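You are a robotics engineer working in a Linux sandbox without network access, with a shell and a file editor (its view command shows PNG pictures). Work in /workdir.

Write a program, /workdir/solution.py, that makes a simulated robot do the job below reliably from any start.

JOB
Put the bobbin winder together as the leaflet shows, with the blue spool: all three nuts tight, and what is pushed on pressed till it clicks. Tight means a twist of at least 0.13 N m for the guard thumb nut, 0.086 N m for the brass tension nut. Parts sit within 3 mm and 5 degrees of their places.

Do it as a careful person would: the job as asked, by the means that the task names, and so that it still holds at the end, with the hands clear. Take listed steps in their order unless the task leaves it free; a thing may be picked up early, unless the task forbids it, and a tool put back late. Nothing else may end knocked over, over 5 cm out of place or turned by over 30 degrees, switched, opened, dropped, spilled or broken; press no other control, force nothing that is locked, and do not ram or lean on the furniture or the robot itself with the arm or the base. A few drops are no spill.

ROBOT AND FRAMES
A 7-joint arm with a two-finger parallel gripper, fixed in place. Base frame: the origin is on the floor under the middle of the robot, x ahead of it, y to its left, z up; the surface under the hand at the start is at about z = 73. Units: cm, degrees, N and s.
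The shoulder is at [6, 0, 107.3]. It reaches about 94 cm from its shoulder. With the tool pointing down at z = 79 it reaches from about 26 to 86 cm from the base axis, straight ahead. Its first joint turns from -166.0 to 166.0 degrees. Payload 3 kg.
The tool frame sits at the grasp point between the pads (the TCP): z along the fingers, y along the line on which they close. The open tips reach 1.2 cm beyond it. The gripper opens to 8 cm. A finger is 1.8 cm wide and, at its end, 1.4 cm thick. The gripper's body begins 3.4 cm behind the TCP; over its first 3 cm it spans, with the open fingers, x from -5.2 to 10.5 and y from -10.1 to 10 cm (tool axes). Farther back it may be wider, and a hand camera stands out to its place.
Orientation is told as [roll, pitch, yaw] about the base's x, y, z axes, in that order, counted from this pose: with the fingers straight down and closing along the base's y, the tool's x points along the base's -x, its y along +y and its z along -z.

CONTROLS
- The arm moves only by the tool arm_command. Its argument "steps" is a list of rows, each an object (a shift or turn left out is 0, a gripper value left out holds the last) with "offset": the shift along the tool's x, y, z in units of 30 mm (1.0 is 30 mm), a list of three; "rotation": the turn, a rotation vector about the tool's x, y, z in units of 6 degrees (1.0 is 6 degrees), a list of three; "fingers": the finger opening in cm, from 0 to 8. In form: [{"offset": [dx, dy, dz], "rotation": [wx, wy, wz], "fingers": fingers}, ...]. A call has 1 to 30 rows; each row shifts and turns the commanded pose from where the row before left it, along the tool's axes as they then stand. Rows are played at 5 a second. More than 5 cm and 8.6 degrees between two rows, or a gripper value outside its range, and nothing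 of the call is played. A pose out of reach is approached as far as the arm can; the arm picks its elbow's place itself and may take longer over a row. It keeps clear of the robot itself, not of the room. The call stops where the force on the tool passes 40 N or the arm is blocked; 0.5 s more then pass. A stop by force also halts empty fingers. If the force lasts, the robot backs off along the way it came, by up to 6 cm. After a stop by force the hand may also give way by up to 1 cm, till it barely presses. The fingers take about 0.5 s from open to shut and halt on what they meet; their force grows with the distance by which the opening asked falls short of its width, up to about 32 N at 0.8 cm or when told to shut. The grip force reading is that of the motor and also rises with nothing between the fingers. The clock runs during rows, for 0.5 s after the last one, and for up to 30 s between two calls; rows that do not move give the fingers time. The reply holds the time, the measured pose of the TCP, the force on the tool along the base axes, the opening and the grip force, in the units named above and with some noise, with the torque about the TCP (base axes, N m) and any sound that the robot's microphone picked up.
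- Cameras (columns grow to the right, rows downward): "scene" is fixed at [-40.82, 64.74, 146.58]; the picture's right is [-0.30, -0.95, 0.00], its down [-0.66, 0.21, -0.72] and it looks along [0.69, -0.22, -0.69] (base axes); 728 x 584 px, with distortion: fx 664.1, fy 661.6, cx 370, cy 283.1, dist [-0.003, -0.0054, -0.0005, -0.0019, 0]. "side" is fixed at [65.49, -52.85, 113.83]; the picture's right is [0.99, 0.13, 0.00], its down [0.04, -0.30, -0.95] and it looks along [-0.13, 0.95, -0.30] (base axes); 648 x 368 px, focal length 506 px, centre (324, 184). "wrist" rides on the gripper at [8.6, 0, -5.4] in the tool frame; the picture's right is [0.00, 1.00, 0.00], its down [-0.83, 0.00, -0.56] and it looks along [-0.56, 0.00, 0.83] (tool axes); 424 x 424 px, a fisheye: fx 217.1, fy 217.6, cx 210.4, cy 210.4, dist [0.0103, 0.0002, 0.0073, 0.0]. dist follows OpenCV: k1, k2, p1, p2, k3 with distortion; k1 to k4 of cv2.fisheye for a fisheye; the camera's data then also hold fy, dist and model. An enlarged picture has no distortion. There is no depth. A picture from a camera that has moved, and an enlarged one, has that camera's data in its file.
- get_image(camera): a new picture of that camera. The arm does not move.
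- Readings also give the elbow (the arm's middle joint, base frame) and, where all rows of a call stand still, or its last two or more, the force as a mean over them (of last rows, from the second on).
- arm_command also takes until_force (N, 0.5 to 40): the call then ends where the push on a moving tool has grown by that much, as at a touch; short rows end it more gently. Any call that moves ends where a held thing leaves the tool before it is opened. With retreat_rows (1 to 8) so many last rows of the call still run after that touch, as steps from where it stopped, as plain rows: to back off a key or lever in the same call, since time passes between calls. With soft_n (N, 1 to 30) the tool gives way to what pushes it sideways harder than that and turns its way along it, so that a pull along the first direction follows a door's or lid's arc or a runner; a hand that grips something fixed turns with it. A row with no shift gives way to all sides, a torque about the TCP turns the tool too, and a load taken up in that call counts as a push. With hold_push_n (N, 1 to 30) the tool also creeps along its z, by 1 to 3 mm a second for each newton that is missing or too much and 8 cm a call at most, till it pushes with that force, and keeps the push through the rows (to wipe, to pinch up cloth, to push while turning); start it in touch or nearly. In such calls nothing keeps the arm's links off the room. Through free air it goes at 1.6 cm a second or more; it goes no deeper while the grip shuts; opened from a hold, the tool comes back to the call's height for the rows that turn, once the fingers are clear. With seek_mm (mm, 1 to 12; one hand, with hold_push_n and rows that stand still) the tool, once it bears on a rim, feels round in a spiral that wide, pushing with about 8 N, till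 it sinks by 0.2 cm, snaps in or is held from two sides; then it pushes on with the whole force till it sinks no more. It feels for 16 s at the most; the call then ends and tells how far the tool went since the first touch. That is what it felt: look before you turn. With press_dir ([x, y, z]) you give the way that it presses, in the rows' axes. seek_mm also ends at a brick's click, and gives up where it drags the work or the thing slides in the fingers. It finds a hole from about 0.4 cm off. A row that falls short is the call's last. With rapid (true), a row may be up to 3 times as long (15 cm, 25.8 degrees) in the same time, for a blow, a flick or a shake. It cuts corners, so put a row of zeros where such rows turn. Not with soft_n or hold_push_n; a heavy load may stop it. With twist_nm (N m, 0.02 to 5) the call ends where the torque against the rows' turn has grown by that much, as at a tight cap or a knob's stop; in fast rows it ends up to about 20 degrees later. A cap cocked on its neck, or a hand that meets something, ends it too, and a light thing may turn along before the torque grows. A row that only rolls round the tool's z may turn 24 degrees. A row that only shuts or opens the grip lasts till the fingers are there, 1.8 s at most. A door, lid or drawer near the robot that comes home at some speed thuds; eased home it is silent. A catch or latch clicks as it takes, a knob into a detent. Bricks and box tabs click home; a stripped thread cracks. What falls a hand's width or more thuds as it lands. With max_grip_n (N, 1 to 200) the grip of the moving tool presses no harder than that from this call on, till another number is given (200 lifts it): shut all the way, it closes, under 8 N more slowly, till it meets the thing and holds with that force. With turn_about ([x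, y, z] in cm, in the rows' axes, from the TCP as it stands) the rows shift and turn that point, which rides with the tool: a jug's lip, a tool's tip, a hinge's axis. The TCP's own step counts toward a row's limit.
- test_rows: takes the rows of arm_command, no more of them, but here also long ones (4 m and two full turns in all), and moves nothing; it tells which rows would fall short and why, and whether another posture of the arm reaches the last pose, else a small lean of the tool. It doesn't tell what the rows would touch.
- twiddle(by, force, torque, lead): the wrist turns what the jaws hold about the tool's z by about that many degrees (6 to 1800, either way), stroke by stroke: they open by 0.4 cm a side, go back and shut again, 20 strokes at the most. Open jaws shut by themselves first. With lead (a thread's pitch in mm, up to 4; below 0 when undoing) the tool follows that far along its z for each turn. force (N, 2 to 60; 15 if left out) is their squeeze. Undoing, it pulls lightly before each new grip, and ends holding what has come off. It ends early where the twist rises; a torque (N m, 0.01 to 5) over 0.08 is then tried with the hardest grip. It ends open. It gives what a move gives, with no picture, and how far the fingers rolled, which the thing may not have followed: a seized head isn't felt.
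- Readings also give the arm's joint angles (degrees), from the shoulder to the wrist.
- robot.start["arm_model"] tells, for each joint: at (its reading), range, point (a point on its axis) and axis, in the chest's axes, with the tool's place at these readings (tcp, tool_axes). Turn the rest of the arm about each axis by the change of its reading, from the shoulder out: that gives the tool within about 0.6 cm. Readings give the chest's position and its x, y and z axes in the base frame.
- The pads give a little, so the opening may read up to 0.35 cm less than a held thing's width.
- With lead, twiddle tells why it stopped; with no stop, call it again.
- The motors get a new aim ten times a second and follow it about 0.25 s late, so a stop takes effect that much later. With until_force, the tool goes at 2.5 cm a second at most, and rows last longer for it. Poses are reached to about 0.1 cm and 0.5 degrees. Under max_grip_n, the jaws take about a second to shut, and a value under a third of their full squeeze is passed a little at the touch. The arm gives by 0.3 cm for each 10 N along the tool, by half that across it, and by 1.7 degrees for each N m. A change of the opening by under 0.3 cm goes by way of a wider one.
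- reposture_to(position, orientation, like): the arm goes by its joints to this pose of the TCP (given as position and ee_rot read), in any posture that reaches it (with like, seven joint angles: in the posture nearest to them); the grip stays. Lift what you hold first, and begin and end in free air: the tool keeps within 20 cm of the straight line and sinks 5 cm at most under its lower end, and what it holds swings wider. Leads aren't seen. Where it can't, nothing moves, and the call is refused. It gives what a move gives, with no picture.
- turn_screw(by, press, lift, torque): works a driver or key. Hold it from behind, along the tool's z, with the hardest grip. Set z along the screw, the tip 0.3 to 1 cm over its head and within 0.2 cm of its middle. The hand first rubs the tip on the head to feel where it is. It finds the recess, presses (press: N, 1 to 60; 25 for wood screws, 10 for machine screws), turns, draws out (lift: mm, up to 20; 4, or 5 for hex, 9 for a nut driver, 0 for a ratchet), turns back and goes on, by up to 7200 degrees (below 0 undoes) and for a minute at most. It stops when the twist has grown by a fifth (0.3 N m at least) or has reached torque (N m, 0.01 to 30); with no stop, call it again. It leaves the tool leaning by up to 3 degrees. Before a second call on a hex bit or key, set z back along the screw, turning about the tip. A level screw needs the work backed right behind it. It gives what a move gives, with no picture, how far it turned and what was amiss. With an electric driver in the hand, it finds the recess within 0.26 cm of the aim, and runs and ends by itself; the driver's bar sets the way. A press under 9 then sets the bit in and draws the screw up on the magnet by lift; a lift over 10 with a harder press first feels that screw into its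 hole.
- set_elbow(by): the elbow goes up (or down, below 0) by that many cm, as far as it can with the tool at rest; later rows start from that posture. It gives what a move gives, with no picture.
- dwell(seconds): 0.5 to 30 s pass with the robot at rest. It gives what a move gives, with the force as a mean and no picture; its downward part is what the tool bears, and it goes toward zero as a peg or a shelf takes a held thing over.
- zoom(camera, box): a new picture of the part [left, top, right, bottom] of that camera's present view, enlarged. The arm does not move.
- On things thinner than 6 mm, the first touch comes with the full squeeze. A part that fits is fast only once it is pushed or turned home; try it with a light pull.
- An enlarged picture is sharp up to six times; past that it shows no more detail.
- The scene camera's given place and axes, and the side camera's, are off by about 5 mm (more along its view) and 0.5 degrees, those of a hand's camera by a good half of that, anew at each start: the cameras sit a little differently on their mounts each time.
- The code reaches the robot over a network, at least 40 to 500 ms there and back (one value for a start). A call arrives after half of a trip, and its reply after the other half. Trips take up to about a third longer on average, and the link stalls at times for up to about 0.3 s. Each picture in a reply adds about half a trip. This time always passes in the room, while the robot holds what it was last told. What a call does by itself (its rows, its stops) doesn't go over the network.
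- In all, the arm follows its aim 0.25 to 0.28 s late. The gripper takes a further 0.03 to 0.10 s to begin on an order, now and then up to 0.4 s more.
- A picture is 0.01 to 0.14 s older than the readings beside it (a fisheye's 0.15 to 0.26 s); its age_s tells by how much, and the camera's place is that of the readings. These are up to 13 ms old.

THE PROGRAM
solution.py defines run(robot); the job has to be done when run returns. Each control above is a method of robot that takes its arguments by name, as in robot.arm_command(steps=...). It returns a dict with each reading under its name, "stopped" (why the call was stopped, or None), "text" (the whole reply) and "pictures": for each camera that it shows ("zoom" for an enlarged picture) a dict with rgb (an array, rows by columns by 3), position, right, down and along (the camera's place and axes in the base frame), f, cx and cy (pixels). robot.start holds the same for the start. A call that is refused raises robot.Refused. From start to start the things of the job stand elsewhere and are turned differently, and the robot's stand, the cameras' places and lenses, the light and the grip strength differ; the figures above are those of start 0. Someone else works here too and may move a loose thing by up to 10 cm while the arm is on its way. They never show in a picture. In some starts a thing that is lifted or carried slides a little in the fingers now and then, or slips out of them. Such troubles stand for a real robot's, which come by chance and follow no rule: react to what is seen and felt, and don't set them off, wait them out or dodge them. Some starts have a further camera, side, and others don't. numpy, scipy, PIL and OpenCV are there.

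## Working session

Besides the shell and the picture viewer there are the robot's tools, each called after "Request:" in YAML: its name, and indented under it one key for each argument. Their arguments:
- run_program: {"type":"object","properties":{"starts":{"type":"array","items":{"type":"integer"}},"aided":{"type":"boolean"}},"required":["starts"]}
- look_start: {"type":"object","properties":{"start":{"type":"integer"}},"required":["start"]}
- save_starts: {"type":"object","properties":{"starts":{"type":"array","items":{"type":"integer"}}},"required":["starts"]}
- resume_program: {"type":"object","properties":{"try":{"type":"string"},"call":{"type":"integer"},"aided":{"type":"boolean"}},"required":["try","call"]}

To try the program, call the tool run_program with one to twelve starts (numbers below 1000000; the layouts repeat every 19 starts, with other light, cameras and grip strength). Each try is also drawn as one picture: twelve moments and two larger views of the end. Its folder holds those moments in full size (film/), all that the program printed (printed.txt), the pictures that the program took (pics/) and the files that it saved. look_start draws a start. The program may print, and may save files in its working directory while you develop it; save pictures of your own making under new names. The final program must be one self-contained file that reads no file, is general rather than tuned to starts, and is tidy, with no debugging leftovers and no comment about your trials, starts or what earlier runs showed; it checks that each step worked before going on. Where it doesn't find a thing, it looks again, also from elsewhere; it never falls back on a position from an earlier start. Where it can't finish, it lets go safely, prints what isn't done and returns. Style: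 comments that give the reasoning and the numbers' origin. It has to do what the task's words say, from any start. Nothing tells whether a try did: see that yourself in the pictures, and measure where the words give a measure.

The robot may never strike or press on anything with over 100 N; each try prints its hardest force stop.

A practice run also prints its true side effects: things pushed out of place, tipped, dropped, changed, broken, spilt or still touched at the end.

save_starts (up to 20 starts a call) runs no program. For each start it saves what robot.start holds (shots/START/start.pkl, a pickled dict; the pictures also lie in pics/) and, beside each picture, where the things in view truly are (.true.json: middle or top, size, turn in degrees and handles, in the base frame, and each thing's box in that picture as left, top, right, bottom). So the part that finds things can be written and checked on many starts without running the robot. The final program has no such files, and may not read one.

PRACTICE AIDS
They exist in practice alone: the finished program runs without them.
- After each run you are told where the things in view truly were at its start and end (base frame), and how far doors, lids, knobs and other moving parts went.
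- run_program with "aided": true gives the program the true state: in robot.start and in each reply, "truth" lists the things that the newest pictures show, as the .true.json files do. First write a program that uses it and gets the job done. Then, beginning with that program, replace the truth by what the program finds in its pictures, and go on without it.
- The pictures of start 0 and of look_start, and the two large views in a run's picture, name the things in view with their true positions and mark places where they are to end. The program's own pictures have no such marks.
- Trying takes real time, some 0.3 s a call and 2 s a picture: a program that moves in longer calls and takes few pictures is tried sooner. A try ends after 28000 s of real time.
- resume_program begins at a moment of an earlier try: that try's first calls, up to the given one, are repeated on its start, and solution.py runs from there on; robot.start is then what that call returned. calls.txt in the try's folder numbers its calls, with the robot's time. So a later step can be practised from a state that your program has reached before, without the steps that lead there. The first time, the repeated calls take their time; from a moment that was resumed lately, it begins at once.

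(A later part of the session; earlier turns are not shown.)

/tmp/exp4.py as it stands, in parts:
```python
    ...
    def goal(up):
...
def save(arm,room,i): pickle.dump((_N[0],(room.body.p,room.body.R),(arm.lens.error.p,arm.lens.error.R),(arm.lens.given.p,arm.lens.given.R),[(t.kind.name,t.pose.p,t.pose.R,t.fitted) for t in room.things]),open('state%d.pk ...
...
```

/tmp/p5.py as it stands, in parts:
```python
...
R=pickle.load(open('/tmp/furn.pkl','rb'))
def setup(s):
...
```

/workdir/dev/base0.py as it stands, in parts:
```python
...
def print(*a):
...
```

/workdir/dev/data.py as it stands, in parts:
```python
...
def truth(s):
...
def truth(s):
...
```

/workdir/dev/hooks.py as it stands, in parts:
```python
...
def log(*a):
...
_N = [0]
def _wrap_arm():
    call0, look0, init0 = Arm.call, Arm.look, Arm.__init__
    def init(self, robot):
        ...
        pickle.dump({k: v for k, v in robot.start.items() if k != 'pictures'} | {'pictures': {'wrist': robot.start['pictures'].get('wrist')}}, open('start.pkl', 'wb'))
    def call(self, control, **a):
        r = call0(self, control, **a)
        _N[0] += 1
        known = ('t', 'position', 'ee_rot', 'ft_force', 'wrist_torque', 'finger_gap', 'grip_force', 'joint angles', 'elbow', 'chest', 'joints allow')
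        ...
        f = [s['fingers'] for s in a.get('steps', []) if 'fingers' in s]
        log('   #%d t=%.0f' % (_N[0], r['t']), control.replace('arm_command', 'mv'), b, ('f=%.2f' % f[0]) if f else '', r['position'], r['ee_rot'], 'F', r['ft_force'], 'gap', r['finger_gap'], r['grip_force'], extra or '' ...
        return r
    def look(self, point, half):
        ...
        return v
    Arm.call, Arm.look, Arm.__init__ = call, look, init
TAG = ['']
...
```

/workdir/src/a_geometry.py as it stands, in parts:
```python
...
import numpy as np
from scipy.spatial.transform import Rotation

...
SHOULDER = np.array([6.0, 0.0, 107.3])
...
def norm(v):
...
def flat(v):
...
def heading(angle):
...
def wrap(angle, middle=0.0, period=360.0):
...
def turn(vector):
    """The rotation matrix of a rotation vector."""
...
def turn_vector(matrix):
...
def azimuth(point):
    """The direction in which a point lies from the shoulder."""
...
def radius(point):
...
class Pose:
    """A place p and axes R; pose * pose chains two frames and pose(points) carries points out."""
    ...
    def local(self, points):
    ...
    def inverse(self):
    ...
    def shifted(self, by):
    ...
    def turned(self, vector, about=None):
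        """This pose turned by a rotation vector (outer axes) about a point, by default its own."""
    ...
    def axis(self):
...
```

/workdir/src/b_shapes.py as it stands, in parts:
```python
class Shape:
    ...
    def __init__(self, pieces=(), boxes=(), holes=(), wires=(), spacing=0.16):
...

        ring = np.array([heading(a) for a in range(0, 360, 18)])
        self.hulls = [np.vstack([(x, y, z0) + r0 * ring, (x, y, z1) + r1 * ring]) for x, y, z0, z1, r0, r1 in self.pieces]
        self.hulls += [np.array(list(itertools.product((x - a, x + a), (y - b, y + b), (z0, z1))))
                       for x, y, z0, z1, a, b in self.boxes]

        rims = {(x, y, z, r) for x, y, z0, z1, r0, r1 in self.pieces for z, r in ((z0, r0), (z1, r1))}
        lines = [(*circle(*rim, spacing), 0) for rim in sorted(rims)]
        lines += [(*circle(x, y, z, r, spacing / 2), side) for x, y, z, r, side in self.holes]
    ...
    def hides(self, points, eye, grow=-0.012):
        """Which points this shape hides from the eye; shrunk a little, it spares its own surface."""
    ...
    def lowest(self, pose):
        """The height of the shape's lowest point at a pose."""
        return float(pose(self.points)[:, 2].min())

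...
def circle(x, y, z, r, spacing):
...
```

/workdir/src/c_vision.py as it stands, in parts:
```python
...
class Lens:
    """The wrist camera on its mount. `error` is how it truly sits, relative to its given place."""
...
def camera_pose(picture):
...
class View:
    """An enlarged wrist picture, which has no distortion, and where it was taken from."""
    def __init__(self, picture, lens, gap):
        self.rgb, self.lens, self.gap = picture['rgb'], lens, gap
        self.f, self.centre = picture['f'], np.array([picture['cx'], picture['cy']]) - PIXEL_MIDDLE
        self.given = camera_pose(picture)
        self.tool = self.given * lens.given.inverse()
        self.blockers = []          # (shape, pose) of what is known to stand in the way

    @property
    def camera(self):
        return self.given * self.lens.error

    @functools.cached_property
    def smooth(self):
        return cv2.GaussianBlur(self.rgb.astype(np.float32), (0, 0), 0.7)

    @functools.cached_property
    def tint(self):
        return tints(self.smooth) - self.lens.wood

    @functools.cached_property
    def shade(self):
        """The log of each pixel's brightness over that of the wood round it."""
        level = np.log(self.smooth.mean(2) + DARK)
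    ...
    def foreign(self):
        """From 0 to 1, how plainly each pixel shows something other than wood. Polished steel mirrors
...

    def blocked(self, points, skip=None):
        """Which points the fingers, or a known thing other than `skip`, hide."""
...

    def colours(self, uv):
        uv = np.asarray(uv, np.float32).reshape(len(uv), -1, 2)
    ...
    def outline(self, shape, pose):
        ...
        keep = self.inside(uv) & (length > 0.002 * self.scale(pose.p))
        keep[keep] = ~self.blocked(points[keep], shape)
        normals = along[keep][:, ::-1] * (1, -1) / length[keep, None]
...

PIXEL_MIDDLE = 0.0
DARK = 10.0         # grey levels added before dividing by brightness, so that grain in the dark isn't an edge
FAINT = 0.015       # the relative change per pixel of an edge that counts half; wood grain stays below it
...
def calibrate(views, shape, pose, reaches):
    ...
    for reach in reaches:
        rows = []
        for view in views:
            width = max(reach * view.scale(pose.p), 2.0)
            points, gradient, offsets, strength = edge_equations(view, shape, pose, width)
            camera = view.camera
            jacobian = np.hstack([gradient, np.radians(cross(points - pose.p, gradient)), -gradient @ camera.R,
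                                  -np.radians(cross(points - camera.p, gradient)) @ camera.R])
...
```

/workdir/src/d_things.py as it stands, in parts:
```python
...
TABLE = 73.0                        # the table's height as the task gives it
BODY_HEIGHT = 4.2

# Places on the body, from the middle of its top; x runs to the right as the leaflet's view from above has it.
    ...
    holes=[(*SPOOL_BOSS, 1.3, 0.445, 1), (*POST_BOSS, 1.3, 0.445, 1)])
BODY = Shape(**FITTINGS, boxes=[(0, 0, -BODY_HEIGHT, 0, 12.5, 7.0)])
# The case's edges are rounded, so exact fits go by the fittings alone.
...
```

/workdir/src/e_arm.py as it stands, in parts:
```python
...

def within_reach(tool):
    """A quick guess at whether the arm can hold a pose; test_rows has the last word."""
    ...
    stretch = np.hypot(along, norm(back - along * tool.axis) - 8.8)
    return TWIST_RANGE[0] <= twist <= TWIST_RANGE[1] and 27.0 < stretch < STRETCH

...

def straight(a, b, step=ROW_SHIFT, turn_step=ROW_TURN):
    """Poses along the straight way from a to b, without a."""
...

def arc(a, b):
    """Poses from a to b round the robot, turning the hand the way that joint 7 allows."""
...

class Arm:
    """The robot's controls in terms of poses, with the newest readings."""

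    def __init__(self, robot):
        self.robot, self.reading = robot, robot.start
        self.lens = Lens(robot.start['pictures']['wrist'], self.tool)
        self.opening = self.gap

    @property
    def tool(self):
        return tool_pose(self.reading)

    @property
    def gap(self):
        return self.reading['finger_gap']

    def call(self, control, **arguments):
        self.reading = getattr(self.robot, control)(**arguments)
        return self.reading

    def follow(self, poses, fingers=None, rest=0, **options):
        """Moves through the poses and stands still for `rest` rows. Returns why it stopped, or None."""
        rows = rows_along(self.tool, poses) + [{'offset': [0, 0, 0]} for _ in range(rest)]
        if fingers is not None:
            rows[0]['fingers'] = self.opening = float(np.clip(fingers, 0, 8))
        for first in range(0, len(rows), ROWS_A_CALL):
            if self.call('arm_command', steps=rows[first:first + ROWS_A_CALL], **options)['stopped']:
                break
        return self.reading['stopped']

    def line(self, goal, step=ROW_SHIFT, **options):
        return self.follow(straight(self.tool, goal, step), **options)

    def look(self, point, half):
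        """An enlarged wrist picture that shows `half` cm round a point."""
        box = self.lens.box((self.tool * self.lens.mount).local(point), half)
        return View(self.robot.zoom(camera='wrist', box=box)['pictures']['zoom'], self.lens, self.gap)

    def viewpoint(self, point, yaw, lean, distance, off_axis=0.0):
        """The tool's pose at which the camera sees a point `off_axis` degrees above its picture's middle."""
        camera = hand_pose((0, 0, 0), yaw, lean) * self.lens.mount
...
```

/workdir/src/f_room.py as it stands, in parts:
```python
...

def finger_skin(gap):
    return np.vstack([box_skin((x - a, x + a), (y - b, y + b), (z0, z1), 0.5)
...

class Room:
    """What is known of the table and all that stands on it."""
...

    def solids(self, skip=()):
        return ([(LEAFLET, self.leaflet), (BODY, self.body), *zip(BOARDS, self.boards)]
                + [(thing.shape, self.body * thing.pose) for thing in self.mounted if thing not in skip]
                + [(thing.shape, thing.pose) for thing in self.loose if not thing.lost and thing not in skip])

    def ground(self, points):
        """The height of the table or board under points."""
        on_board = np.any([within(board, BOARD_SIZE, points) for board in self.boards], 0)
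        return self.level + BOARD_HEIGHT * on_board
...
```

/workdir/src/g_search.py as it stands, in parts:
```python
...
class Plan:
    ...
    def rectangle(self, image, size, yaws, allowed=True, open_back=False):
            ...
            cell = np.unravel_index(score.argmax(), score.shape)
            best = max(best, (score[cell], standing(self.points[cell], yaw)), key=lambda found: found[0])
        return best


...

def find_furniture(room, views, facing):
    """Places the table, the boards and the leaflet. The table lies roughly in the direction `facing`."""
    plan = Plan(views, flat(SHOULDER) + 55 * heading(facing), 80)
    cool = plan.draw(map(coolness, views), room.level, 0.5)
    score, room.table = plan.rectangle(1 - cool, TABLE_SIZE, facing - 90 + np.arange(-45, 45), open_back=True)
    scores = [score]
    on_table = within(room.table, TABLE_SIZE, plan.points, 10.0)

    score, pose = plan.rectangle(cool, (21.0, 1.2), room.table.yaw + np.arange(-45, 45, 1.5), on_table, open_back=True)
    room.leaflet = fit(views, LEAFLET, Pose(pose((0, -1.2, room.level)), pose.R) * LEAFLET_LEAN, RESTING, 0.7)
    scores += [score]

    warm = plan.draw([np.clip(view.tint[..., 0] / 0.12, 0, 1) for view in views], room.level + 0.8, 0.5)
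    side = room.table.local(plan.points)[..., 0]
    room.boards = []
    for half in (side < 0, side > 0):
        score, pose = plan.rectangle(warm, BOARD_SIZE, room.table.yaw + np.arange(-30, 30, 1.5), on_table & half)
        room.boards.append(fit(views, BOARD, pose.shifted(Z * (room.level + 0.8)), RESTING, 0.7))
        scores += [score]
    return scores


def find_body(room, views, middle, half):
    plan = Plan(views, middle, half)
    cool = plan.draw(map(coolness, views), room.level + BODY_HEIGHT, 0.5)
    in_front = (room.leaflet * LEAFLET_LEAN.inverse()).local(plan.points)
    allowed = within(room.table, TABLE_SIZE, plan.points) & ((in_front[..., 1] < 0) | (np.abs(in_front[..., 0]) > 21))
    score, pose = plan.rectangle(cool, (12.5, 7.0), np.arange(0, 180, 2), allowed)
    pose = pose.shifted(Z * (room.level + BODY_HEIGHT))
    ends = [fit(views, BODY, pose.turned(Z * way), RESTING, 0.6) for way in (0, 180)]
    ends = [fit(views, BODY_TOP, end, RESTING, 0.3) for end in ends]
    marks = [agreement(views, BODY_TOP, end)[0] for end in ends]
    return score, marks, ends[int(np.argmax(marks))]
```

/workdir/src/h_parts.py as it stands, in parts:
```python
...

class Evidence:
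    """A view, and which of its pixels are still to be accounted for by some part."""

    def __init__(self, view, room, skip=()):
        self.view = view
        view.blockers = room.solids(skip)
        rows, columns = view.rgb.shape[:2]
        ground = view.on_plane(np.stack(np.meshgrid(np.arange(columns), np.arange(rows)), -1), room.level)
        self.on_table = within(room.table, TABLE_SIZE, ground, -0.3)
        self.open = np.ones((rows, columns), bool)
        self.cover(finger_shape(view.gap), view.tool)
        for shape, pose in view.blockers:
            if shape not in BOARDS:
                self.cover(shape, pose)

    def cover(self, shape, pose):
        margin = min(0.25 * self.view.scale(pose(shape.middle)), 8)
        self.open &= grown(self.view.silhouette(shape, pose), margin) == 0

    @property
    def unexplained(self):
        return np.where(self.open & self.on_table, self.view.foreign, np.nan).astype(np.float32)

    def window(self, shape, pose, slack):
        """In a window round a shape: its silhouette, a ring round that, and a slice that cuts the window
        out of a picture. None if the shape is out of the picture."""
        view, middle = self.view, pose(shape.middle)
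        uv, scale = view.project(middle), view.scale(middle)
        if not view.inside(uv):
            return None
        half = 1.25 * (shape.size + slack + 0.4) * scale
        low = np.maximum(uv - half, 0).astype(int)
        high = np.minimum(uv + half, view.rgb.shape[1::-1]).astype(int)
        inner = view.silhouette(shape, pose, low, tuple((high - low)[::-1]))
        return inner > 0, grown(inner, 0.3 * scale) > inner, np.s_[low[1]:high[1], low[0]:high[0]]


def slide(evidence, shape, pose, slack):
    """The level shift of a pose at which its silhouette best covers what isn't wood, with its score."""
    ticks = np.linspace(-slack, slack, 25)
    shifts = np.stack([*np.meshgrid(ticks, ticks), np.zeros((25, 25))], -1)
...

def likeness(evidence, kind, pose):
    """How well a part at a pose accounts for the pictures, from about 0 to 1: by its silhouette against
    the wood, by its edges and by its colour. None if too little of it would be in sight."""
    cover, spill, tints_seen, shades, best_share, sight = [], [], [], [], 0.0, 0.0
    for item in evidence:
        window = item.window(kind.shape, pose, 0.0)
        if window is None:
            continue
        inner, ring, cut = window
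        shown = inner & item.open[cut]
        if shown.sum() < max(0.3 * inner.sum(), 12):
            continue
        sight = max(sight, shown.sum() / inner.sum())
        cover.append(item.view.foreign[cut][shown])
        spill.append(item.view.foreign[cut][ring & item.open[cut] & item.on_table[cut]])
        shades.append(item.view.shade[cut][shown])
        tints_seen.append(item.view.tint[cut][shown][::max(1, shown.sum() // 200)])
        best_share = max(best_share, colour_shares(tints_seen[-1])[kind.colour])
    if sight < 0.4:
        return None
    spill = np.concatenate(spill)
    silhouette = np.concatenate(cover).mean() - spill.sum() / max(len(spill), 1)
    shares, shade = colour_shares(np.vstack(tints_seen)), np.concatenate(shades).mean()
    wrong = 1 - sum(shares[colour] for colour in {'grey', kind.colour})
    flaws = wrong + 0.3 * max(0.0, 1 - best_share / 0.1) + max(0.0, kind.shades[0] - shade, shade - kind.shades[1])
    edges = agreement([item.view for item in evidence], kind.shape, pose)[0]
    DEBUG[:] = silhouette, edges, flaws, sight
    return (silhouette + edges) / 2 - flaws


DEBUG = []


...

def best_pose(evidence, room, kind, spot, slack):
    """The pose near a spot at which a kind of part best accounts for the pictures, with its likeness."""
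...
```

```bash
pkill -f p5.py; cd /workdir && python3 - <<'EOF'
p='src/c_vision.py';s=open(p).read()
s=s.replace("""        self.blockers = []          # (shape, pose) of what is known to stand in the way
""","""        self.blockers = []          # (shape, pose) of what is known to stand in the way
        self._placed = None, None
""")
s=s.replace("""        return self.given * self.lens.error

    @functools""","""        if self._placed[0] is not self.lens.error:
            self._placed = self.lens.error, self.given * self.lens.error
        return self._placed[1]

    @functools""")
a=s.index("    def blocked(");b=s.index("    def colours(")
s=s[:a]+'''    def blocked(self, points):
        """Which points the fingers or a known thing hide."""
        eye, hidden = self.camera.p, np.zeros(len(points), bool)
        if not len(points):
            return hidden
        middle = points.mean(0)
        ray, spread = eye - middle, np.linalg.norm(points - middle, axis=1).max()
        for shape, pose in [(finger_shape(self.gap), self.tool), *self.blockers]:
            to = pose(shape.middle) - middle
            if norm(to - ray * min(max(to @ ray / (ray @ ray), 0.0), 1.0)) < spread + shape.size:
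                hidden |= shape.hides(pose.local(points), pose.local(eye), -0.03)
        return hidden

    def silhouette(self, shape, pose, corner=(0, 0), size=None, zoom=1.0):
        """The mask of the pixels that a shape covers, in the whole picture or in a scaled window of it."""
        mask = np.zeros(size or self.rgb.shape[:2], np.uint8)
        uv = np.clip((self.project(pose(shape.corners)) - corner + 0.5) * zoom - 0.5, -2000, 2000)
        for hull in np.split(np.int32(uv * 16), shape.splits):
            cv2.fillConvexPoly(mask, cv2.convexHull(hull), 1, shift=4)
        return mask

'''+s[b:]
s=s.replace("~self.blocked(points[keep], shape)","~self.blocked(points[keep])")
s=s.replace("self.centre = picture['f'], np.array([picture['cx'], picture['cy']]) - PIXEL_MIDDLE","self.centre = picture['f'], np.array([picture['cx'], picture['cy']])").replace("PIXEL_MIDDLE = 0.0\n","")
open(p,'w').write(s)

p='src/b_shapes.py';s=open(p).read()
s=s.replace("self.hulls","hulls")
s=s.replace("""for x, y, z0, z1, a, b in self.boxes]

        rims""","""for x, y, z0, z1, a, b in self.boxes]
        self.corners, self.splits = np.vstack(hulls), np.cumsum([len(hull) for hull in hulls[:-1]], dtype=int)

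        rims""")
s=s.replace("return float(pose(self.points)[:, 2].min())","return float(pose(self.corners)[:, 2].min())")
open(p,'w').write(s)

p='src/e_arm.py';s=open(p).read()
a=s.index("class Arm:")
s=s[:a]+'''class Arm:
    """The robot's controls in terms of poses, with the newest readings."""

    def __init__(self, robot):
        self.robot, self.reading = robot, robot.start
        self.aim = self.tool            # the pose from which the next row counts, as far as it can be told
        self.lens = Lens(robot.start['pictures']['wrist'], self.tool)
        self.clicked = False

    @property
    def tool(self):
        return tool_pose(self.reading)

    @property
    def gap(self):
        return self.reading['finger_gap']

    def command(self, rows, **options):
        """Plays rows. Returns why they were stopped, or None."""
        self.reading = self.robot.arm_command(steps=rows, **options)
        self.clicked |= any('heard' in line and ('snap' in line or 'click' in line)
                            for line in self.reading['text'].splitlines())
        self.aim = self.tool
        return self.reading['stopped']

    def follow(self, poses, fingers=None, rest=0, **options):
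        """Moves through the poses and stands still for `rest` rows. Returns why it stopped, or None."""
        poses = [*poses, *[poses[-1] if poses else self.aim] * rest]
        for first in range(0, len(poses), ROWS_A_CALL):
            part = poses[first:first + ROWS_A_CALL]
            rows = rows_along(self.aim, part)
            if fingers is not None:
                rows[0]['fingers'] = float(np.clip(fingers, 0, 8))
            if self.command(rows, **options):
                break
            # The arm scatters by about 0.5 mm round its aim at each move, so only half of a small miss is real.
            if norm(self.tool.p - part[-1].p) < 0.25 and not {'soft_n', 'hold_push_n'} & set(options):
                self.aim = between(part[-1], self.tool, 0.5)
        return self.reading['stopped']

    def line(self, goal, step=ROW_SHIFT, **options):
        return self.follow(straight(self.aim, goal, step), **options)

    def reaches(self, poses):
        """Whether the robot itself finds a way through the poses; a few long rows stand for them."""
        few = poses[::-1][::len(poses) // ROWS_A_CALL + 1][::-1]
        return 'every row is in reach' in self.robot.test_rows(steps=rows_along(self.aim, few))['text']

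    def look(self, point, half):
        """An enlarged wrist picture that shows `half` cm round a point."""
        box = self.lens.box((self.tool * self.lens.mount).local(point), half)
        return View(self.robot.zoom(camera='wrist', box=box)['pictures']['zoom'], self.lens, self.gap)

    def viewpoint(self, point, yaw, lean, distance, off_axis=0.0):
        """The tool's pose at which the camera sees a point `off_axis` degrees above its picture's middle."""
        camera = hand_pose((0, 0, 0), yaw, lean) * self.lens.mount
        return hand_pose(point - camera(distance * turn(X * off_axis) @ Z), yaw, lean)


'''
a=s.index("def straight(");b=s.index("def arc(")
s=s[:a]+'''def between(a, b, share):
    return Pose(a.p + share * (b.p - a.p), turn(share * turn_vector(b.R @ a.R.T)) @ a.R)


def straight(a, b, step=ROW_SHIFT):
    """Poses along the straight way from a to b, without a."""
    count = int(max(norm(b.p - a.p) / step, norm(turn_vector(b.R @ a.R.T)) / ROW_TURN)) + 1
    return [between(a, b, s) for s in np.arange(1, count + 1) / count]


'''+s[b:]
s=s.replace("""    rows = []
    for before, after in zip([start, *poses], poses):
        rows.append({'offset': (before.local(after.p) / 3).tolist(),
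                     'rotation': (turn_vector(before.R.T @ after.R) / 6).tolist()})
    return rows
""","""    return [{'offset': (before.local(after.p) / 3).round(6).tolist(),
             'rotation': (turn_vector(before.R.T @ after.R) / 6).round(6).tolist()}
            for before, after in zip([start, *poses], poses)]
""")
open(p,'w').write(s)

p='src/f_room.py';s=open(p).read()
a=s.index("def finger_skin(");b=s.index("class Room:")
s=s[:a]+'''@functools.cache
def finger_skin(gap):
    """Points on the fingers at an opening; what touches reaches the task's 1.2 cm beyond the TCP."""
    return np.vstack([box_skin((-min(a, 0.9), min(a, 0.9)), (y - b, y + b), (z0, TIP if z1 > 0 else z1), 0.45)
                      for _, y, z0, z1, a, b in finger_shape(gap).boxes])


TIP = 1.2


'''+s[b:]
a=s.index("    def solids(");b=s.index("    def ground(")
s=s[:a]+'''    def solids(self, skip=()):
        """The shapes and poses of all that is known, but for the things (or the shape BODY) in `skip`."""
        solids = [(LEAFLET, self.leaflet), (BODY, self.body), *zip(BOARDS, self.boards)]
        return ([(shape, pose) for shape, pose in solids if pose is not None and shape not in skip]
                + [(thing.shape, self.body * thing.pose) for thing in self.mounted if thing not in skip]
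                + [(thing.shape, thing.pose) for thing in self.loose if not thing.lost and thing not in skip])

'''+s[b:]
open(p,'w').write(s)

p='src/h_parts.py';s=open(p).read()
a=s.index("class Evidence:");b=s.index("def likeness(")
s=s[:a]+'''class Evidence:
    """A view, and which of its pixels are still to be accounted for by some part."""

    def __init__(self, view, room, skip=()):
        self.view = view
        view.blockers = room.solids(skip)
        rows, columns = view.rgb.shape[:2]
        ground = view.on_plane(np.stack(np.meshgrid(np.arange(columns), np.arange(rows)), -1), room.level)
        self.on_table = within(room.table, TABLE_SIZE, ground, -0.3)
        self.open = np.ones((rows, columns), bool)
        self.cover(finger_shape(view.gap), view.tool)
        for shape, pose in view.blockers:
            if shape not in BOARDS:
                self.cover(shape, pose)

    def cover(self, shape, pose):
        if self.view.camera.local(pose(shape.middle))[2] > 1.0:
            margin = min(0.3 * self.view.scale(pose(shape.middle)), 8)
            self.open &= grown(self.view.silhouette(shape, pose), margin) == 0

    @property
    def unexplained(self):
        return np.where(self.open & self.on_table, self.view.foreign, np.float32(np.nan))


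class Chip:
    """A small, coarse window of a view round a spot, in which many guesses can be tried quickly."""
    SCALE = 7.0     # pixels to the cm

    def __init__(self, item, spot, half):
        self.view, side = item.view, 2 * round(half * self.SCALE)
        self.zoom = self.SCALE / self.view.scale(spot)
        self.corner = self.view.project(spot) - side / 2 / self.zoom
        signed = cv2.GaussianBlur(np.nan_to_num(item.unexplained - 0.5), (0, 0), 0.4 / self.zoom)
        matrix = np.column_stack([np.eye(2) * self.zoom, (0.5 - self.corner) * self.zoom - 0.5])
        self.signed = cv2.warpAffine(signed, matrix, (side, side))

    def response(self, shape, pose, shifts):
        """For level shifts of a pose, how much less like wood its silhouette is than a ring round it."""
        inner = self.view.silhouette(shape, pose, self.corner, self.signed.shape, self.zoom)
        wider = grown(inner, 0.3 * self.SCALE)
        if not 0 < inner.sum() < wider.sum():
            return np.zeros(shifts.shape[:2], np.float32)
        x, y, width, height = cv2.boundingRect(wider)
        kernel = inner / np.float32(inner.sum()) - (wider - inner) / np.float32((wider - inner).sum())
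        scores = cv2.filter2D(self.signed, -1, kernel[y:y + height, x:x + width], anchor=(0, 0),
                              borderType=cv2.BORDER_CONSTANT)
        middle = pose(shape.middle)
        moved = (self.view.project(middle + shifts) - self.view.project(middle)) * self.zoom + (x, y)
        return cv2.remap(scores, moved.astype(np.float32), None, cv2.INTER_LINEAR)


def slide(chips, shape, pose, slack):
    """The pose within `slack` of the given one whose silhouette does best, with its score."""
    ticks = np.linspace(-slack, slack, 21)
    shifts = np.stack([*np.meshgrid(ticks, ticks), np.zeros((len(ticks),) * 2)], -1)
    scores = sum(chip.response(shape, pose, shifts) for chip in chips) / len(chips)
    cell = np.unravel_index(scores.argmax(), scores.shape)
    return float(scores[cell]), pose.shifted(shifts[cell])


'''+s[b:]
a=s.index("def likeness(");b=s.index("DEBUG = []")
s=s[:a]+'''def likeness(evidence, kind, pose):
    """How well a part at a pose accounts for the pictures, up to 1: by its silhouette against the wood,
    by its edges and by its colour. None if too little of it would be in sight."""
    cover, spill, tints_seen, shades, best_share, sight = [], [], [], [], 0.0, 0.0
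    for item in evidence:
        view = item.view
        inner = view.silhouette(kind.shape, pose)
        shown = (inner > 0) & item.open
        if shown.sum() < max(0.3 * inner.sum(), 12):
            continue
        sight = max(sight, shown.sum() / inner.sum())
        width = 2 * round(0.25 * view.scale(pose.p)) + 1
        ring = cv2.dilate(inner, np.ones((width, width))) > inner
        cover.append(view.foreign[shown])
        spill.append(view.foreign[ring & item.open & item.on_table])
        shades.append(view.shade[shown].mean())
        tints_seen.append(view.tint[shown][::max(1, shown.sum() // 200)])
        best_share = max(best_share, colour_shares(tints_seen[-1])[kind.colour])
    if sight < 0.4:
        return None
    spill = np.concatenate(spill)
    silhouette = np.concatenate(cover).mean() - spill.sum() / max(len(spill), 1)
    shares, shade = colour_shares(np.vstack(tints_seen)), np.mean(shades)
    wrong = 1 - sum(shares[colour] for colour in {'grey', kind.colour})
    flaws = wrong + 0.3 * max(0.0, 1 - best_share / 0.1) + max(0.0, kind.shades[0] - shade, shade - kind.shades[1])
    sharpest = max(item.view.scale(pose.p) for item in evidence)
    edges = agreement([item.view for item in evidence if item.view.scale(pose.p) > sharpest / 2], kind.shape, pose)[0]
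    DEBUG[:] = silhouette, edges, flaws, sight
    return (silhouette + edges) / 2 - flaws


'''+s[b:]
a=s.index("def best_pose(")
s=s[:a]+'''def recognise(evidence, room, kinds, spot, slack=2.0):
    """For the kinds of part that could be at a spot: {kind: (likeness, pose)}."""
    evidence = [item for item in evidence if item.view.inside(item.view.project(spot), 3)]
    chips = [Chip(item, spot, 10.0) for item in evidence]
    tried = sorted(((*slide(chips, kind.shape, pose, slack), kind) for kind in kinds
                    for pose in guesses(room, kind, spot) if chips), key=lambda guess: -guess[0])
    results, tries = {}, collections.Counter()
    for score, pose, kind in tried:
        if score < max(0.15, tried[0][0] - 0.3) or tries[kind] == 4:
            continue
        tries[kind] += 1
        for way in [pose] + ([pose.turned(pose.axis * 180)] if kind.symmetry == 1 else []):
            way = fit([item.view for item in evidence], kind.shape, way, SETTLING, 0.3)
            mark = likeness(evidence, kind, way)
            if mark is not None and mark > results.get(kind, (0.0,))[0]:
                results[kind] = mark, way
    return results


SETTLING = (1.0, 1.0, 0.03, 1.0, 1.0, 20.0)


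def seeds(evidence, room, middle, half):
    """Where the pictures show something that no known thing accounts for: (spot, extent) of each patch."""
    plan = Plan([item.view for item in evidence], middle, half)
    layer = plan.draw([item.unexplained for item in evidence], room.level + 1.0, 0.0)
    layer = cv2.GaussianBlur(layer, (0, 0), 0.35 / CELL)
    count, labels = cv2.connectedComponents(np.uint8(layer > 0.3))
    depth = cv2.GaussianBlur(cv2.distanceTransform(np.uint8(labels > 0), cv2.DIST_L2, 5), (0, 0), 1.0)
    patches = []
    for label in range(1, count):
        inside = labels == label
        points, weights = plan.points[inside], depth[inside]
        if layer[inside].sum() * CELL ** 2 > 0.45:      # half of what the spring, the smallest part, covers
            spot = points[weights > 0.9 * weights.max()]
            spot = spot[np.linalg.norm(spot - spot.mean(0), axis=1).argmin()]
            patches.append((spot + Z * (room.level + 1.0), np.linalg.norm(points - spot, axis=1).max()))
    return patches


LIKELY = 0.4


'''
open(p,'w').write(s)

p='src/g_search.py';s=open(p).read()
a=s.index("def find_furniture(")
s=s[:a]+'''def find_furniture(room, views, facing):
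    """Places the table, the boards and the leaflet; says whether the pictures bear them all out."""
    plan = Plan(views, flat(SHOULDER) + 55 * heading(facing), 80)
    cool = plan.draw(map(coolness, views), room.level, 0.5)
    room.table = plan.rectangle(1 - cool, TABLE_SIZE, facing - 90 + np.arange(-45, 45), open_back=True)
    on_table = within(room.table, TABLE_SIZE, plan.points, 10.0)

    foot = plan.rectangle(cool, (21.0, 1.2), room.table.yaw + np.arange(-45, 45, 1.5), on_table, open_back=True)
    room.leaflet = Pose(foot((0, -1.2, room.level)), foot.R) * LEAFLET_LEAN

    top = room.level + BOARD_HEIGHT
    warm = plan.draw([np.clip(view.tint[..., 0] / 0.12, 0, 1) for view in views], top, 0.5)
    side = room.table.local(plan.points)[..., 0]
    room.boards = [plan.rectangle(warm, BOARD_SIZE, room.table.yaw + np.arange(-30, 30, 1.5), on_table & half)
                   .shifted(Z * top) for half in (side < 0, side > 0)]
    return fit_furniture(room, views, 0.7)


def fit_furniture(room, views, reach):
    room.leaflet = fit(views, LEAFLET, room.leaflet.shifted(Z * (room.level - room.leaflet.p[2])), RESTING, reach)
    room.boards = [fit(views, BOARD, board.shifted(Z * (room.level + BOARD_HEIGHT - board.p[2])), RESTING, reach)
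                   for board in room.boards]
    return min(agreement(views, shape, pose)[0]
               for shape, pose in [(LEAFLET, room.leaflet), *((BOARD, board) for board in room.boards)]) > 0.3


def find_body(room, views, middle, half):
    """The body's pose near `middle`, or None. Its fittings tell which end is which."""
    plan = Plan(views, middle, half)
    top = room.level + BODY_HEIGHT
    leaflet = (room.leaflet * LEAFLET_LEAN.inverse()).local(plan.points)
    allowed = within(room.table, TABLE_SIZE, plan.points) & ((leaflet[..., 1] < 0) | (np.abs(leaflet[..., 0]) > 21))
    case = plan.rectangle(plan.draw(map(coolness, views), top, 0.5), BODY_SIZE, np.arange(0, 180, 2), allowed)
    ends = [fit(views, BODY, case.shifted(Z * top).turned(Z * way), RESTING, 0.6) for way in (0, 180)]
    ends = [fit(views, BODY_TOP, end, RESTING, 0.3) for end in ends]
    marks = [agreement(views, BODY_TOP, end)[0] for end in ends]
    return ends[int(np.argmax(marks))] if max(marks) > 0.35 else None


'''
s=s.replace("""key=lambda found: found[0])
        return best
""","""key=lambda found: found[0])
        return best[1]
""")
open(p,'w').write(s)
p='src/d_things.py';s=open(p).read()
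s=s.replace("BODY_HEIGHT = 4.2\n","BODY_SIZE, BODY_HEIGHT = (12.5, 7.0), 4.2\n").replace("-BODY_HEIGHT, 0, 12.5, 7.0)","-BODY_HEIGHT, 0, *BODY_SIZE)")
open(p,'w').write(s)
EOF
cat > src/j_scout.py <<'EOF'
# ----------------------------------------------------------------------------------------------
# Getting about and looking round.
# ----------------------------------------------------------------------------------------------

CARRY = 8.0         # the fingers and what they hold travel this far over the table, above any loose part
# Rounds over the table: the TCP's radius, height and lean, and the radius and half size of each picture.
# All are higher than the leaflet, which isn't known yet on the first round.
ROUNDS = [(58, 106, -15, [(46, 17), (75, 19)]), (66, 106, -28, [(52, 16), (78, 18)]), (50, 104, -10, [(40, 16), (68, 20)])]


class Scout:
    """Keeps the picture of the room up to date, and takes the hand through it."""

    def __init__(self, robot):
        self.arm, self.room = Arm(robot), Room()
        self.held = None                # a thing whose pose counts from the tool's
        # The scene camera is aimed at the work, which tells where to start looking.
        scene = camera_pose(robot.start['pictures']['scene'])
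        self.facing = azimuth(scene.p + scene.axis * (TABLE - scene.p[2]) / scene.axis[2])
        self.rounds = 0

    def bulk(self):
        """Points on all that moves with the tool, in its frame, with the fingers at any opening."""
        load = [self.held.pose(self.held.shape.corners)] if self.held else []
        return np.vstack([HAND, finger_skin(8.0), finger_skin(2.0), *load])

    def route(self, goal):
        """Straight up, round the robot and straight down, no higher than needed. None if there is no way."""
        start, bulk, room = self.arm.aim, self.bulk(), self.room

        def free(pose):
            points = pose(bulk)
            return points[:, 2].min() > room.level + CARRY and room.clearance(points, enough=2.0) >= 1.5

        def lifted(pose, height, widest):
            inward = max(0.0, radius(pose.p) - widest) * heading(azimuth(pose.p))
            return pose.shifted(Z * max(0.0, height - pose.p[2]) - inward)

        for widest, height in itertools.product((np.inf, 60.0), room.level + np.arange(CARRY + 1.5, 40, 2.5)):
            up, over = lifted(start, height, widest), lifted(goal, height, widest)
            across = arc(up, over)
            if all(within_reach(pose, 0.7) for pose in across) and all(map(free, [up, *across][::-1])):
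                return straight(start, up) + across + straight(over, goal)
        return None

    def go(self, goal, fingers=None, rest=3):
        poses = self.route(goal)
        if poses is None:
            raise Stuck('there is no free way for the hand')
        stopped = self.arm.follow(poses, fingers, rest)
        if stopped or norm(self.arm.tool.p - goal.p) > 1.0:
            raise Stuck(f'the hand did not arrive ({stopped})')

    def look(self, point, half, skip=()):
        view = self.arm.look(point, half)
        view.blockers = self.room.solids(skip)
        if self.held and self.held not in skip:
            view.blockers.append((self.held.shape, self.arm.tool * self.held.pose))
        return view

    def face(self, point, distance, twist=0.0, lean=0.0, off_axis=0.0, skip=()):
        """Takes the camera to where it sees a point, as near to the wished stance as the room allows."""
        changes = sorted(itertools.product((0, 25, -25, 55, -55, 90, -90, 135, 180), (0, 12, -12, 25, -25), (1, 1.3)),
                         key=lambda c: abs(c[0]) / 25 + abs(c[1]) / 12 + 5 * (c[2] - 1))
        bulk, around = self.bulk(), point + np.array([X, -X, Y, -Y]) * 0.8
        for blind in (False, True):
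            for more_twist, more_lean, farther in changes:
                pose = self.arm.viewpoint(point, azimuth(point) + twist + more_twist, lean + more_lean,
                                          distance * farther, off_axis)
                eye = (pose * self.arm.lens.mount).p
                hidden = any(shape.hides(at.local(around), at.local(eye)).any() for shape, at in self.room.solids(skip))
                if (within_reach(pose, -1.0) and (blind or not hidden) and pose(bulk)[:, 2].min() > self.room.level + 12
                        and self.room.clearance(pose(bulk)) > 2.0 and self.route(pose)):
                    return self.go(pose, None if self.held else 8.0, rest=4)
        raise Stuck('there is no room to look')

    def sweep(self):
        """Overlapping pictures of the whole table, from other places each time."""
        r, z, lean, tiles = ROUNDS[self.rounds % len(ROUNDS)]
        directions = self.facing + np.arange(-64, 65, 16) + (0, 6, -6, 3)[self.rounds % 4]
        self.rounds += 1
        if abs(wrap(azimuth(self.arm.tool.p) - directions[-1])) < abs(wrap(azimuth(self.arm.tool.p) - directions[0])):
            directions = directions[::-1]
        views = []
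        for direction in directions:
            self.go(hand_pose(flat(SHOULDER) + r * heading(direction) + z * Z, direction, lean), 8.0)
            views += [self.look(flat(SHOULDER) + at * heading(direction) + self.room.level * Z, half) for at, half in tiles]
        return views

    def survey(self):
        """Finds the furniture and the body, calibrates the camera on the body, then finds the parts."""
        room = self.room
        for _ in ROUNDS:
            room.leaflet, room.boards = None, []
            views = self.sweep()
            self.arm.lens.wood = table_tint(views)
            if find_furniture(room, views, self.facing):
                room.body = find_body(room, views, room.table.p, 60)
                if room.body is not None:
                    break
        else:
            raise Stuck('the table with the winder is not to be seen')
        self.calibrate()
        fit_furniture(room, views, 0.4)
        self.identify(views, room.table.p, 66)

    def calibrate(self):
        """Looks at the body from all round. The camera's given place is off by more than a pin's play."""
        room, views = self.room, []
        for twist, lean, distance, off_axis in ((-90, 0, 25, 0), (0, -25, 27, 10), (0, 25, 30, 0), (0, 0, 27, 15),
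                                                (90, 0, 25, 0), (180, 0, 25, 0)):
            self.face(room.body.p + Z, distance, twist, lean, off_axis, skip=[BODY])
            views += [self.look(room.body((x, 0, 1)), 6.5, [BODY]) for x in (-5, 5)]
        rough = calibrate(views, BODY, room.body, [0.6, 0.5, 0.5, 0.4, 0.3, 0.3, 0.2])
        room.body = calibrate(views, BODY_TOP, rough, [0.2, 0.1, 0.1, 0.05, 0.05])
        room.level = room.body.p[2] - BODY_HEIGHT
        log('CAL', room.body.p, room.body.yaw, agreement(views, BODY_TOP, room.body), self.arm.lens.error.p, turn_vector(self.arm.lens.error.R))

    def identify(self, views, middle, half):
        """Has a close look at each patch in the views that nothing accounts for, and shares out the
        lost things among them."""
        room = self.room
        evidence = [Evidence(view, room) for view in views]
        kinds = list(dict.fromkeys(thing.kind for thing in room.loose))
        finds, visited = [], []
        for _ in range(3):      # parts that touch make one patch, so what is left of it gets another look
            patches = [patch for patch in seeds(evidence, room, middle, half)
                       if all(norm(patch[0] - spot) > 1.2 for spot in visited)]
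            while patches:
                spot, extent = patches.pop(int(np.argmin([norm(p[0] - self.arm.tool.p) for p in patches])))
                visited.append(spot)
                self.face(spot, 22.0)
                TAG[0] = 'seed'
                close = Evidence(self.look(spot, np.clip(extent + 2.0, 3.5, 9.0)), room)
                for results in finds:
                    kind = max(results, key=lambda kind: results[kind][0])
                    close.cover(kind.shape, results[kind][1])
                results = recognise([close, *evidence], room, kinds, spot)
                log('SEED', spot, round(extent, 1), [(k.name, round(m, 2), int(p.tilt)) for k, (m, p) in sorted(results.items(), key=lambda r: -r[1][0])[:3]])
                if results and max(mark for mark, _ in results.values()) > LIKELY:
                    finds.append(results)
                    kind = max(results, key=lambda kind: results[kind][0])
                    for item in evidence:
                        item.cover(kind.shape, results[kind][1])
        marks = np.array([[results.get(thing.kind, (0.0,))[0] for results in finds] for thing in room.loose])
        for row, column in zip(*linear_sum_assignment(marks.reshape(len(room.loose), -1), maximize=True)):
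            thing = room.loose[row]
            if marks[row, column] > LIKELY:
                thing.pose, thing.lost = finds[column][thing.kind][1], False


EOF
sed -i 's/^from scipy.spatial.transform import Rotation/from scipy.optimize import linear_sum_assignment\nfrom scipy.spatial.transform import Rotation/' src/a_geometry.py
python3 - <<'EOF'
p='/workdir/src/e_arm.py';s=open(p).read()
s=s.replace("def within_reach(tool):","def within_reach(tool, slack=0.0):").replace("return TWIST_RANGE[0] <= twist <= TWIST_RANGE[1] and 27.0 < stretch < STRETCH","return TWIST_RANGE[0] - 8 * slack <= twist <= TWIST_RANGE[1] + 8 * slack and 27.0 < stretch < STRETCH + slack")
open(p,'w').write(s)
p='/workdir/dev/hooks.py';s=open(p).read()
s=s.replace("call0, look0, init0 = Arm.call,","call0, look0, init0 = Arm.command,").replace("""    def call(self, control, **a):
        r = call0(self, control, **a)
""","""    def call(self, rows, **a):
        stopped = call0(self, rows, **a); r = self.reading; a = dict(steps=rows, **a); control = 'mv'
""").replace("""extra or '')
        return r""","""extra or '')
        return stopped""").replace("Arm.call, Arm.look, Arm.__init__ = call, look, init","""reaches0 = Arm.reaches
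    def reaches(self, poses):
        _N[0] += 1; r = reaches0(self, poses); log('   #%d test' % _N[0], r, poses[-1].p); return r
    Arm.command, Arm.look, Arm.__init__, Arm.reaches = call, look, init, reaches""")
s+='''
def desc(p): return '%s tilt %.1f yaw %.1f' % (np.round(p.p, 2), p.tilt, p.yaw)
def save_room(room, name='room'):
    P = lambda p: None if p is None else (p.p, p.R)
    pickle.dump(dict(n=_N[0], level=room.level, table=P(room.table), leaflet=P(room.leaflet), body=P(room.body), boards=[P(b) for b in room.boards],
                     loose=[(t.kind.name, P(t.pose), t.lost) for t in room.loose], mounted=[(t.kind.name, P(t.pose)) for t in room.mounted]), open(name + '.pkl', 'wb'))
'''
open(p,'w').write(s)
EOF
cat > /tmp/run6.py <<'EOF'
def run(robot):
    s=Scout(robot);TAG[0]='survey';t=time.process_time()
    s.survey();save_room(s.room)
    for th in s.room.loose: log('THING',th.kind.name,'LOST' if th.lost else desc(th.pose))
    log('CPU',time.process_time()-t)
EOF
dev/build.sh dev/hooks.py /tmp/run6.py
cat > /tmp/p6.py <<'EOF'
exec(open('/tmp/p5.py').read().split("if __name__")[0])
import cProfile,pstats
for s in range(19):
    vs,room=setup(s)
    ev=[Evidence(v,room) for v in vs];P=seeds(ev,room,room.table.p,66)
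    T=[t for t in truth(s) if t['kind']!='body']
    miss=[t['kind'] for t in T if min(norm(flat(p[0]-t['centre'])) for p in P)>2]
    print(s,len(P),miss,[round(float(p[1]),1) for p in P if min(norm(flat(p[0]-t['centre'])) for t in T)>2])
    if s==0:
        pr=cProfile.Profile();pr.enable()
        for p in P[:6]: r=recognise(ev,room,list(KINDS.values()),p[0])
        pr.disable();pstats.Stats(pr).sort_stats('cumtime').print_stats(14)
EOF
python3 /tmp/p6.py 2>&1 | cut -c1-170 | grep -v '^$'
```

```text
1363 solution.py
0 20 ['guide post'] [3.0, 1.5, 5.5, 2.0, 3.0, 4.4]
         1708164 function calls (1707270 primitive calls) in 28.954 seconds
   Ordered by: cumulative time
   List reduced from 235 to 14 due to restriction <14>
   ncalls  tottime  percall  cumtime  percall filename:lineno(function)
        6    0.004    0.001   28.954    4.826 /workdir/src/h_parts.py:154(recognise)
     90/6    0.002    0.000   25.122    4.187 {built-in method builtins.sorted}
     1420    0.009    0.000   25.120    0.018 /workdir/src/h_parts.py:158(<genexpr>)
     1414    0.042    0.000   24.918    0.018 /workdir/src/h_parts.py:75(slide)
     1553    0.015    0.000   24.691    0.016 {built-in method builtins.sum}
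     5491    0.009    0.000   24.676    0.004 /workdir/src/h_parts.py:79(<genexpr>)
     4077    0.276    0.000   24.666    0.006 /workdir/src/h_parts.py:60(response)
     4077   23.271    0.006   23.271    0.006 {filter2D}
     2835    0.054    0.000    2.829    0.001 /workdir/src/c_vision.py:171(edge_equations)
      139    0.029    0.000    2.827    0.020 /workdir/src/c_vision.py:198(fit)
     2835    0.126    0.000    1.897    0.001 /workdir/src/c_vision.py:120(outline)
     2835    0.120    0.000    0.984    0.000 /workdir/src/c_vision.py:95(blocked)
      139    0.286    0.002    0.982    0.007 /workdir/src/h_parts.py:84(likeness)
     8254    0.446    0.000    0.883    0.000 /workdir/src/b_shapes.py:59(hides)
1 20 [] [2.5, 7.6, 2.3, 2.1, 4.3]
2 18 [] [1.5, 2.0, 3.7]
3 20 [] [1.7, 11.0, 2.0, 2.8, 4.5]
4 20 [] [4.9, 1.7, 2.2, 1.2, 5.0]
5 20 ['blue spool'] [8.1, 4.2, 9.9, 6.0, 4.8, 4.7]
6 19 [] [1.6, 8.9, 1.9, 4.0]
7 20 [] [1.6, 3.8, 7.1, 4.7, 1.9]
8 20 [] [5.7, 1.2, 7.9, 2.0, 4.5]
9 18 ['blue spool'] [1.6, 2.1, 4.4, 5.0]
10 25 [] [0.9, 1.7, 1.3, 4.7, 1.9, 4.2, 1.5, 1.2, 5.1, 0.9]
11 18 [] [1.6, 2.1, 4.0]
12 19 [] [1.3, 1.9, 3.4, 1.1]
13 18 ['brass nut'] [6.4, 1.5, 4.8, 1.9]
14 20 [] [1.3, 4.7, 2.0, 3.3, 2.3]
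15 22 [] [18.2, 1.5, 1.9, 1.3, 2.1, 4.5]
16 19 [] [1.5, 5.5, 2.0, 3.9]
17 20 ['blue spool'] [49.2, 1.3, 4.3, 4.7, 1.9, 5.0]
18 20 ['brass nut'] [1.5, 3.9, 2.0, 5.9, 3.2, 3.2]
```

```bash
cd /workdir && python3 - <<'EOF'
p='src/h_parts.py';s=open(p).read()
a=s.index("        scores = cv2.filter2D(");b=s.index("def slide(")
s=s[:a]+'''        middle = pose(shape.middle)
        moved = (self.view.project(middle + shifts) - self.view.project(middle)) * self.zoom
        pad = int(np.abs(moved).max()) + 1
        around = np.pad(self.signed, pad)[y:y + height + 2 * pad, x:x + width + 2 * pad]
        scores = cv2.matchTemplate(around, kernel[y:y + height, x:x + width], cv2.TM_CCORR)
        return cv2.remap(scores, np.float32(moved + pad), None, cv2.INTER_LINEAR)


'''+s[b:]
open(p,'w').write(s)
EOF
cat > /tmp/p7.py <<'EOF'
exec(open('/tmp/p5.py').read().split("if __name__")[0])
from PIL import Image
ims=[]
for s in (0,5,10,15,17,18):
    vs,room=setup(s)
    ev=[Evidence(v,room) for v in vs];P=seeds(ev,room,room.table.p,66)
    if s==0:
        t=time.time()
        for p in P[:6]: r=recognise(ev,room,list(KINDS.values()),p[0])
        print((time.time()-t)/6)
    plan=Plan(vs,room.table.p,66);layer=plan.draw([e.unexplained for e in ev],room.level+1,0.)
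    im=np.dstack([layer*255]*3).astype(np.uint8)
    for p,e in P: c=((p-plan.points[0,0])[:2]/CELL).astype(int);cv2.circle(im,tuple(c.tolist()),1,(255,0,0),-1)
    M=cv2.getRotationMatrix2D((220,220),room.table.yaw,1.8);M[:,2]+=(400-220,170-220)
    ims.append(cv2.warpAffine(im,M,(800,340))[::-1])
Image.fromarray(np.vstack([np.hstack(ims[i:i+2]) for i in range(0,len(ims),2)])).save('/tmp/o.png')
EOF
python3 /tmp/p7.py
```

```text
1.5844403505325317
```

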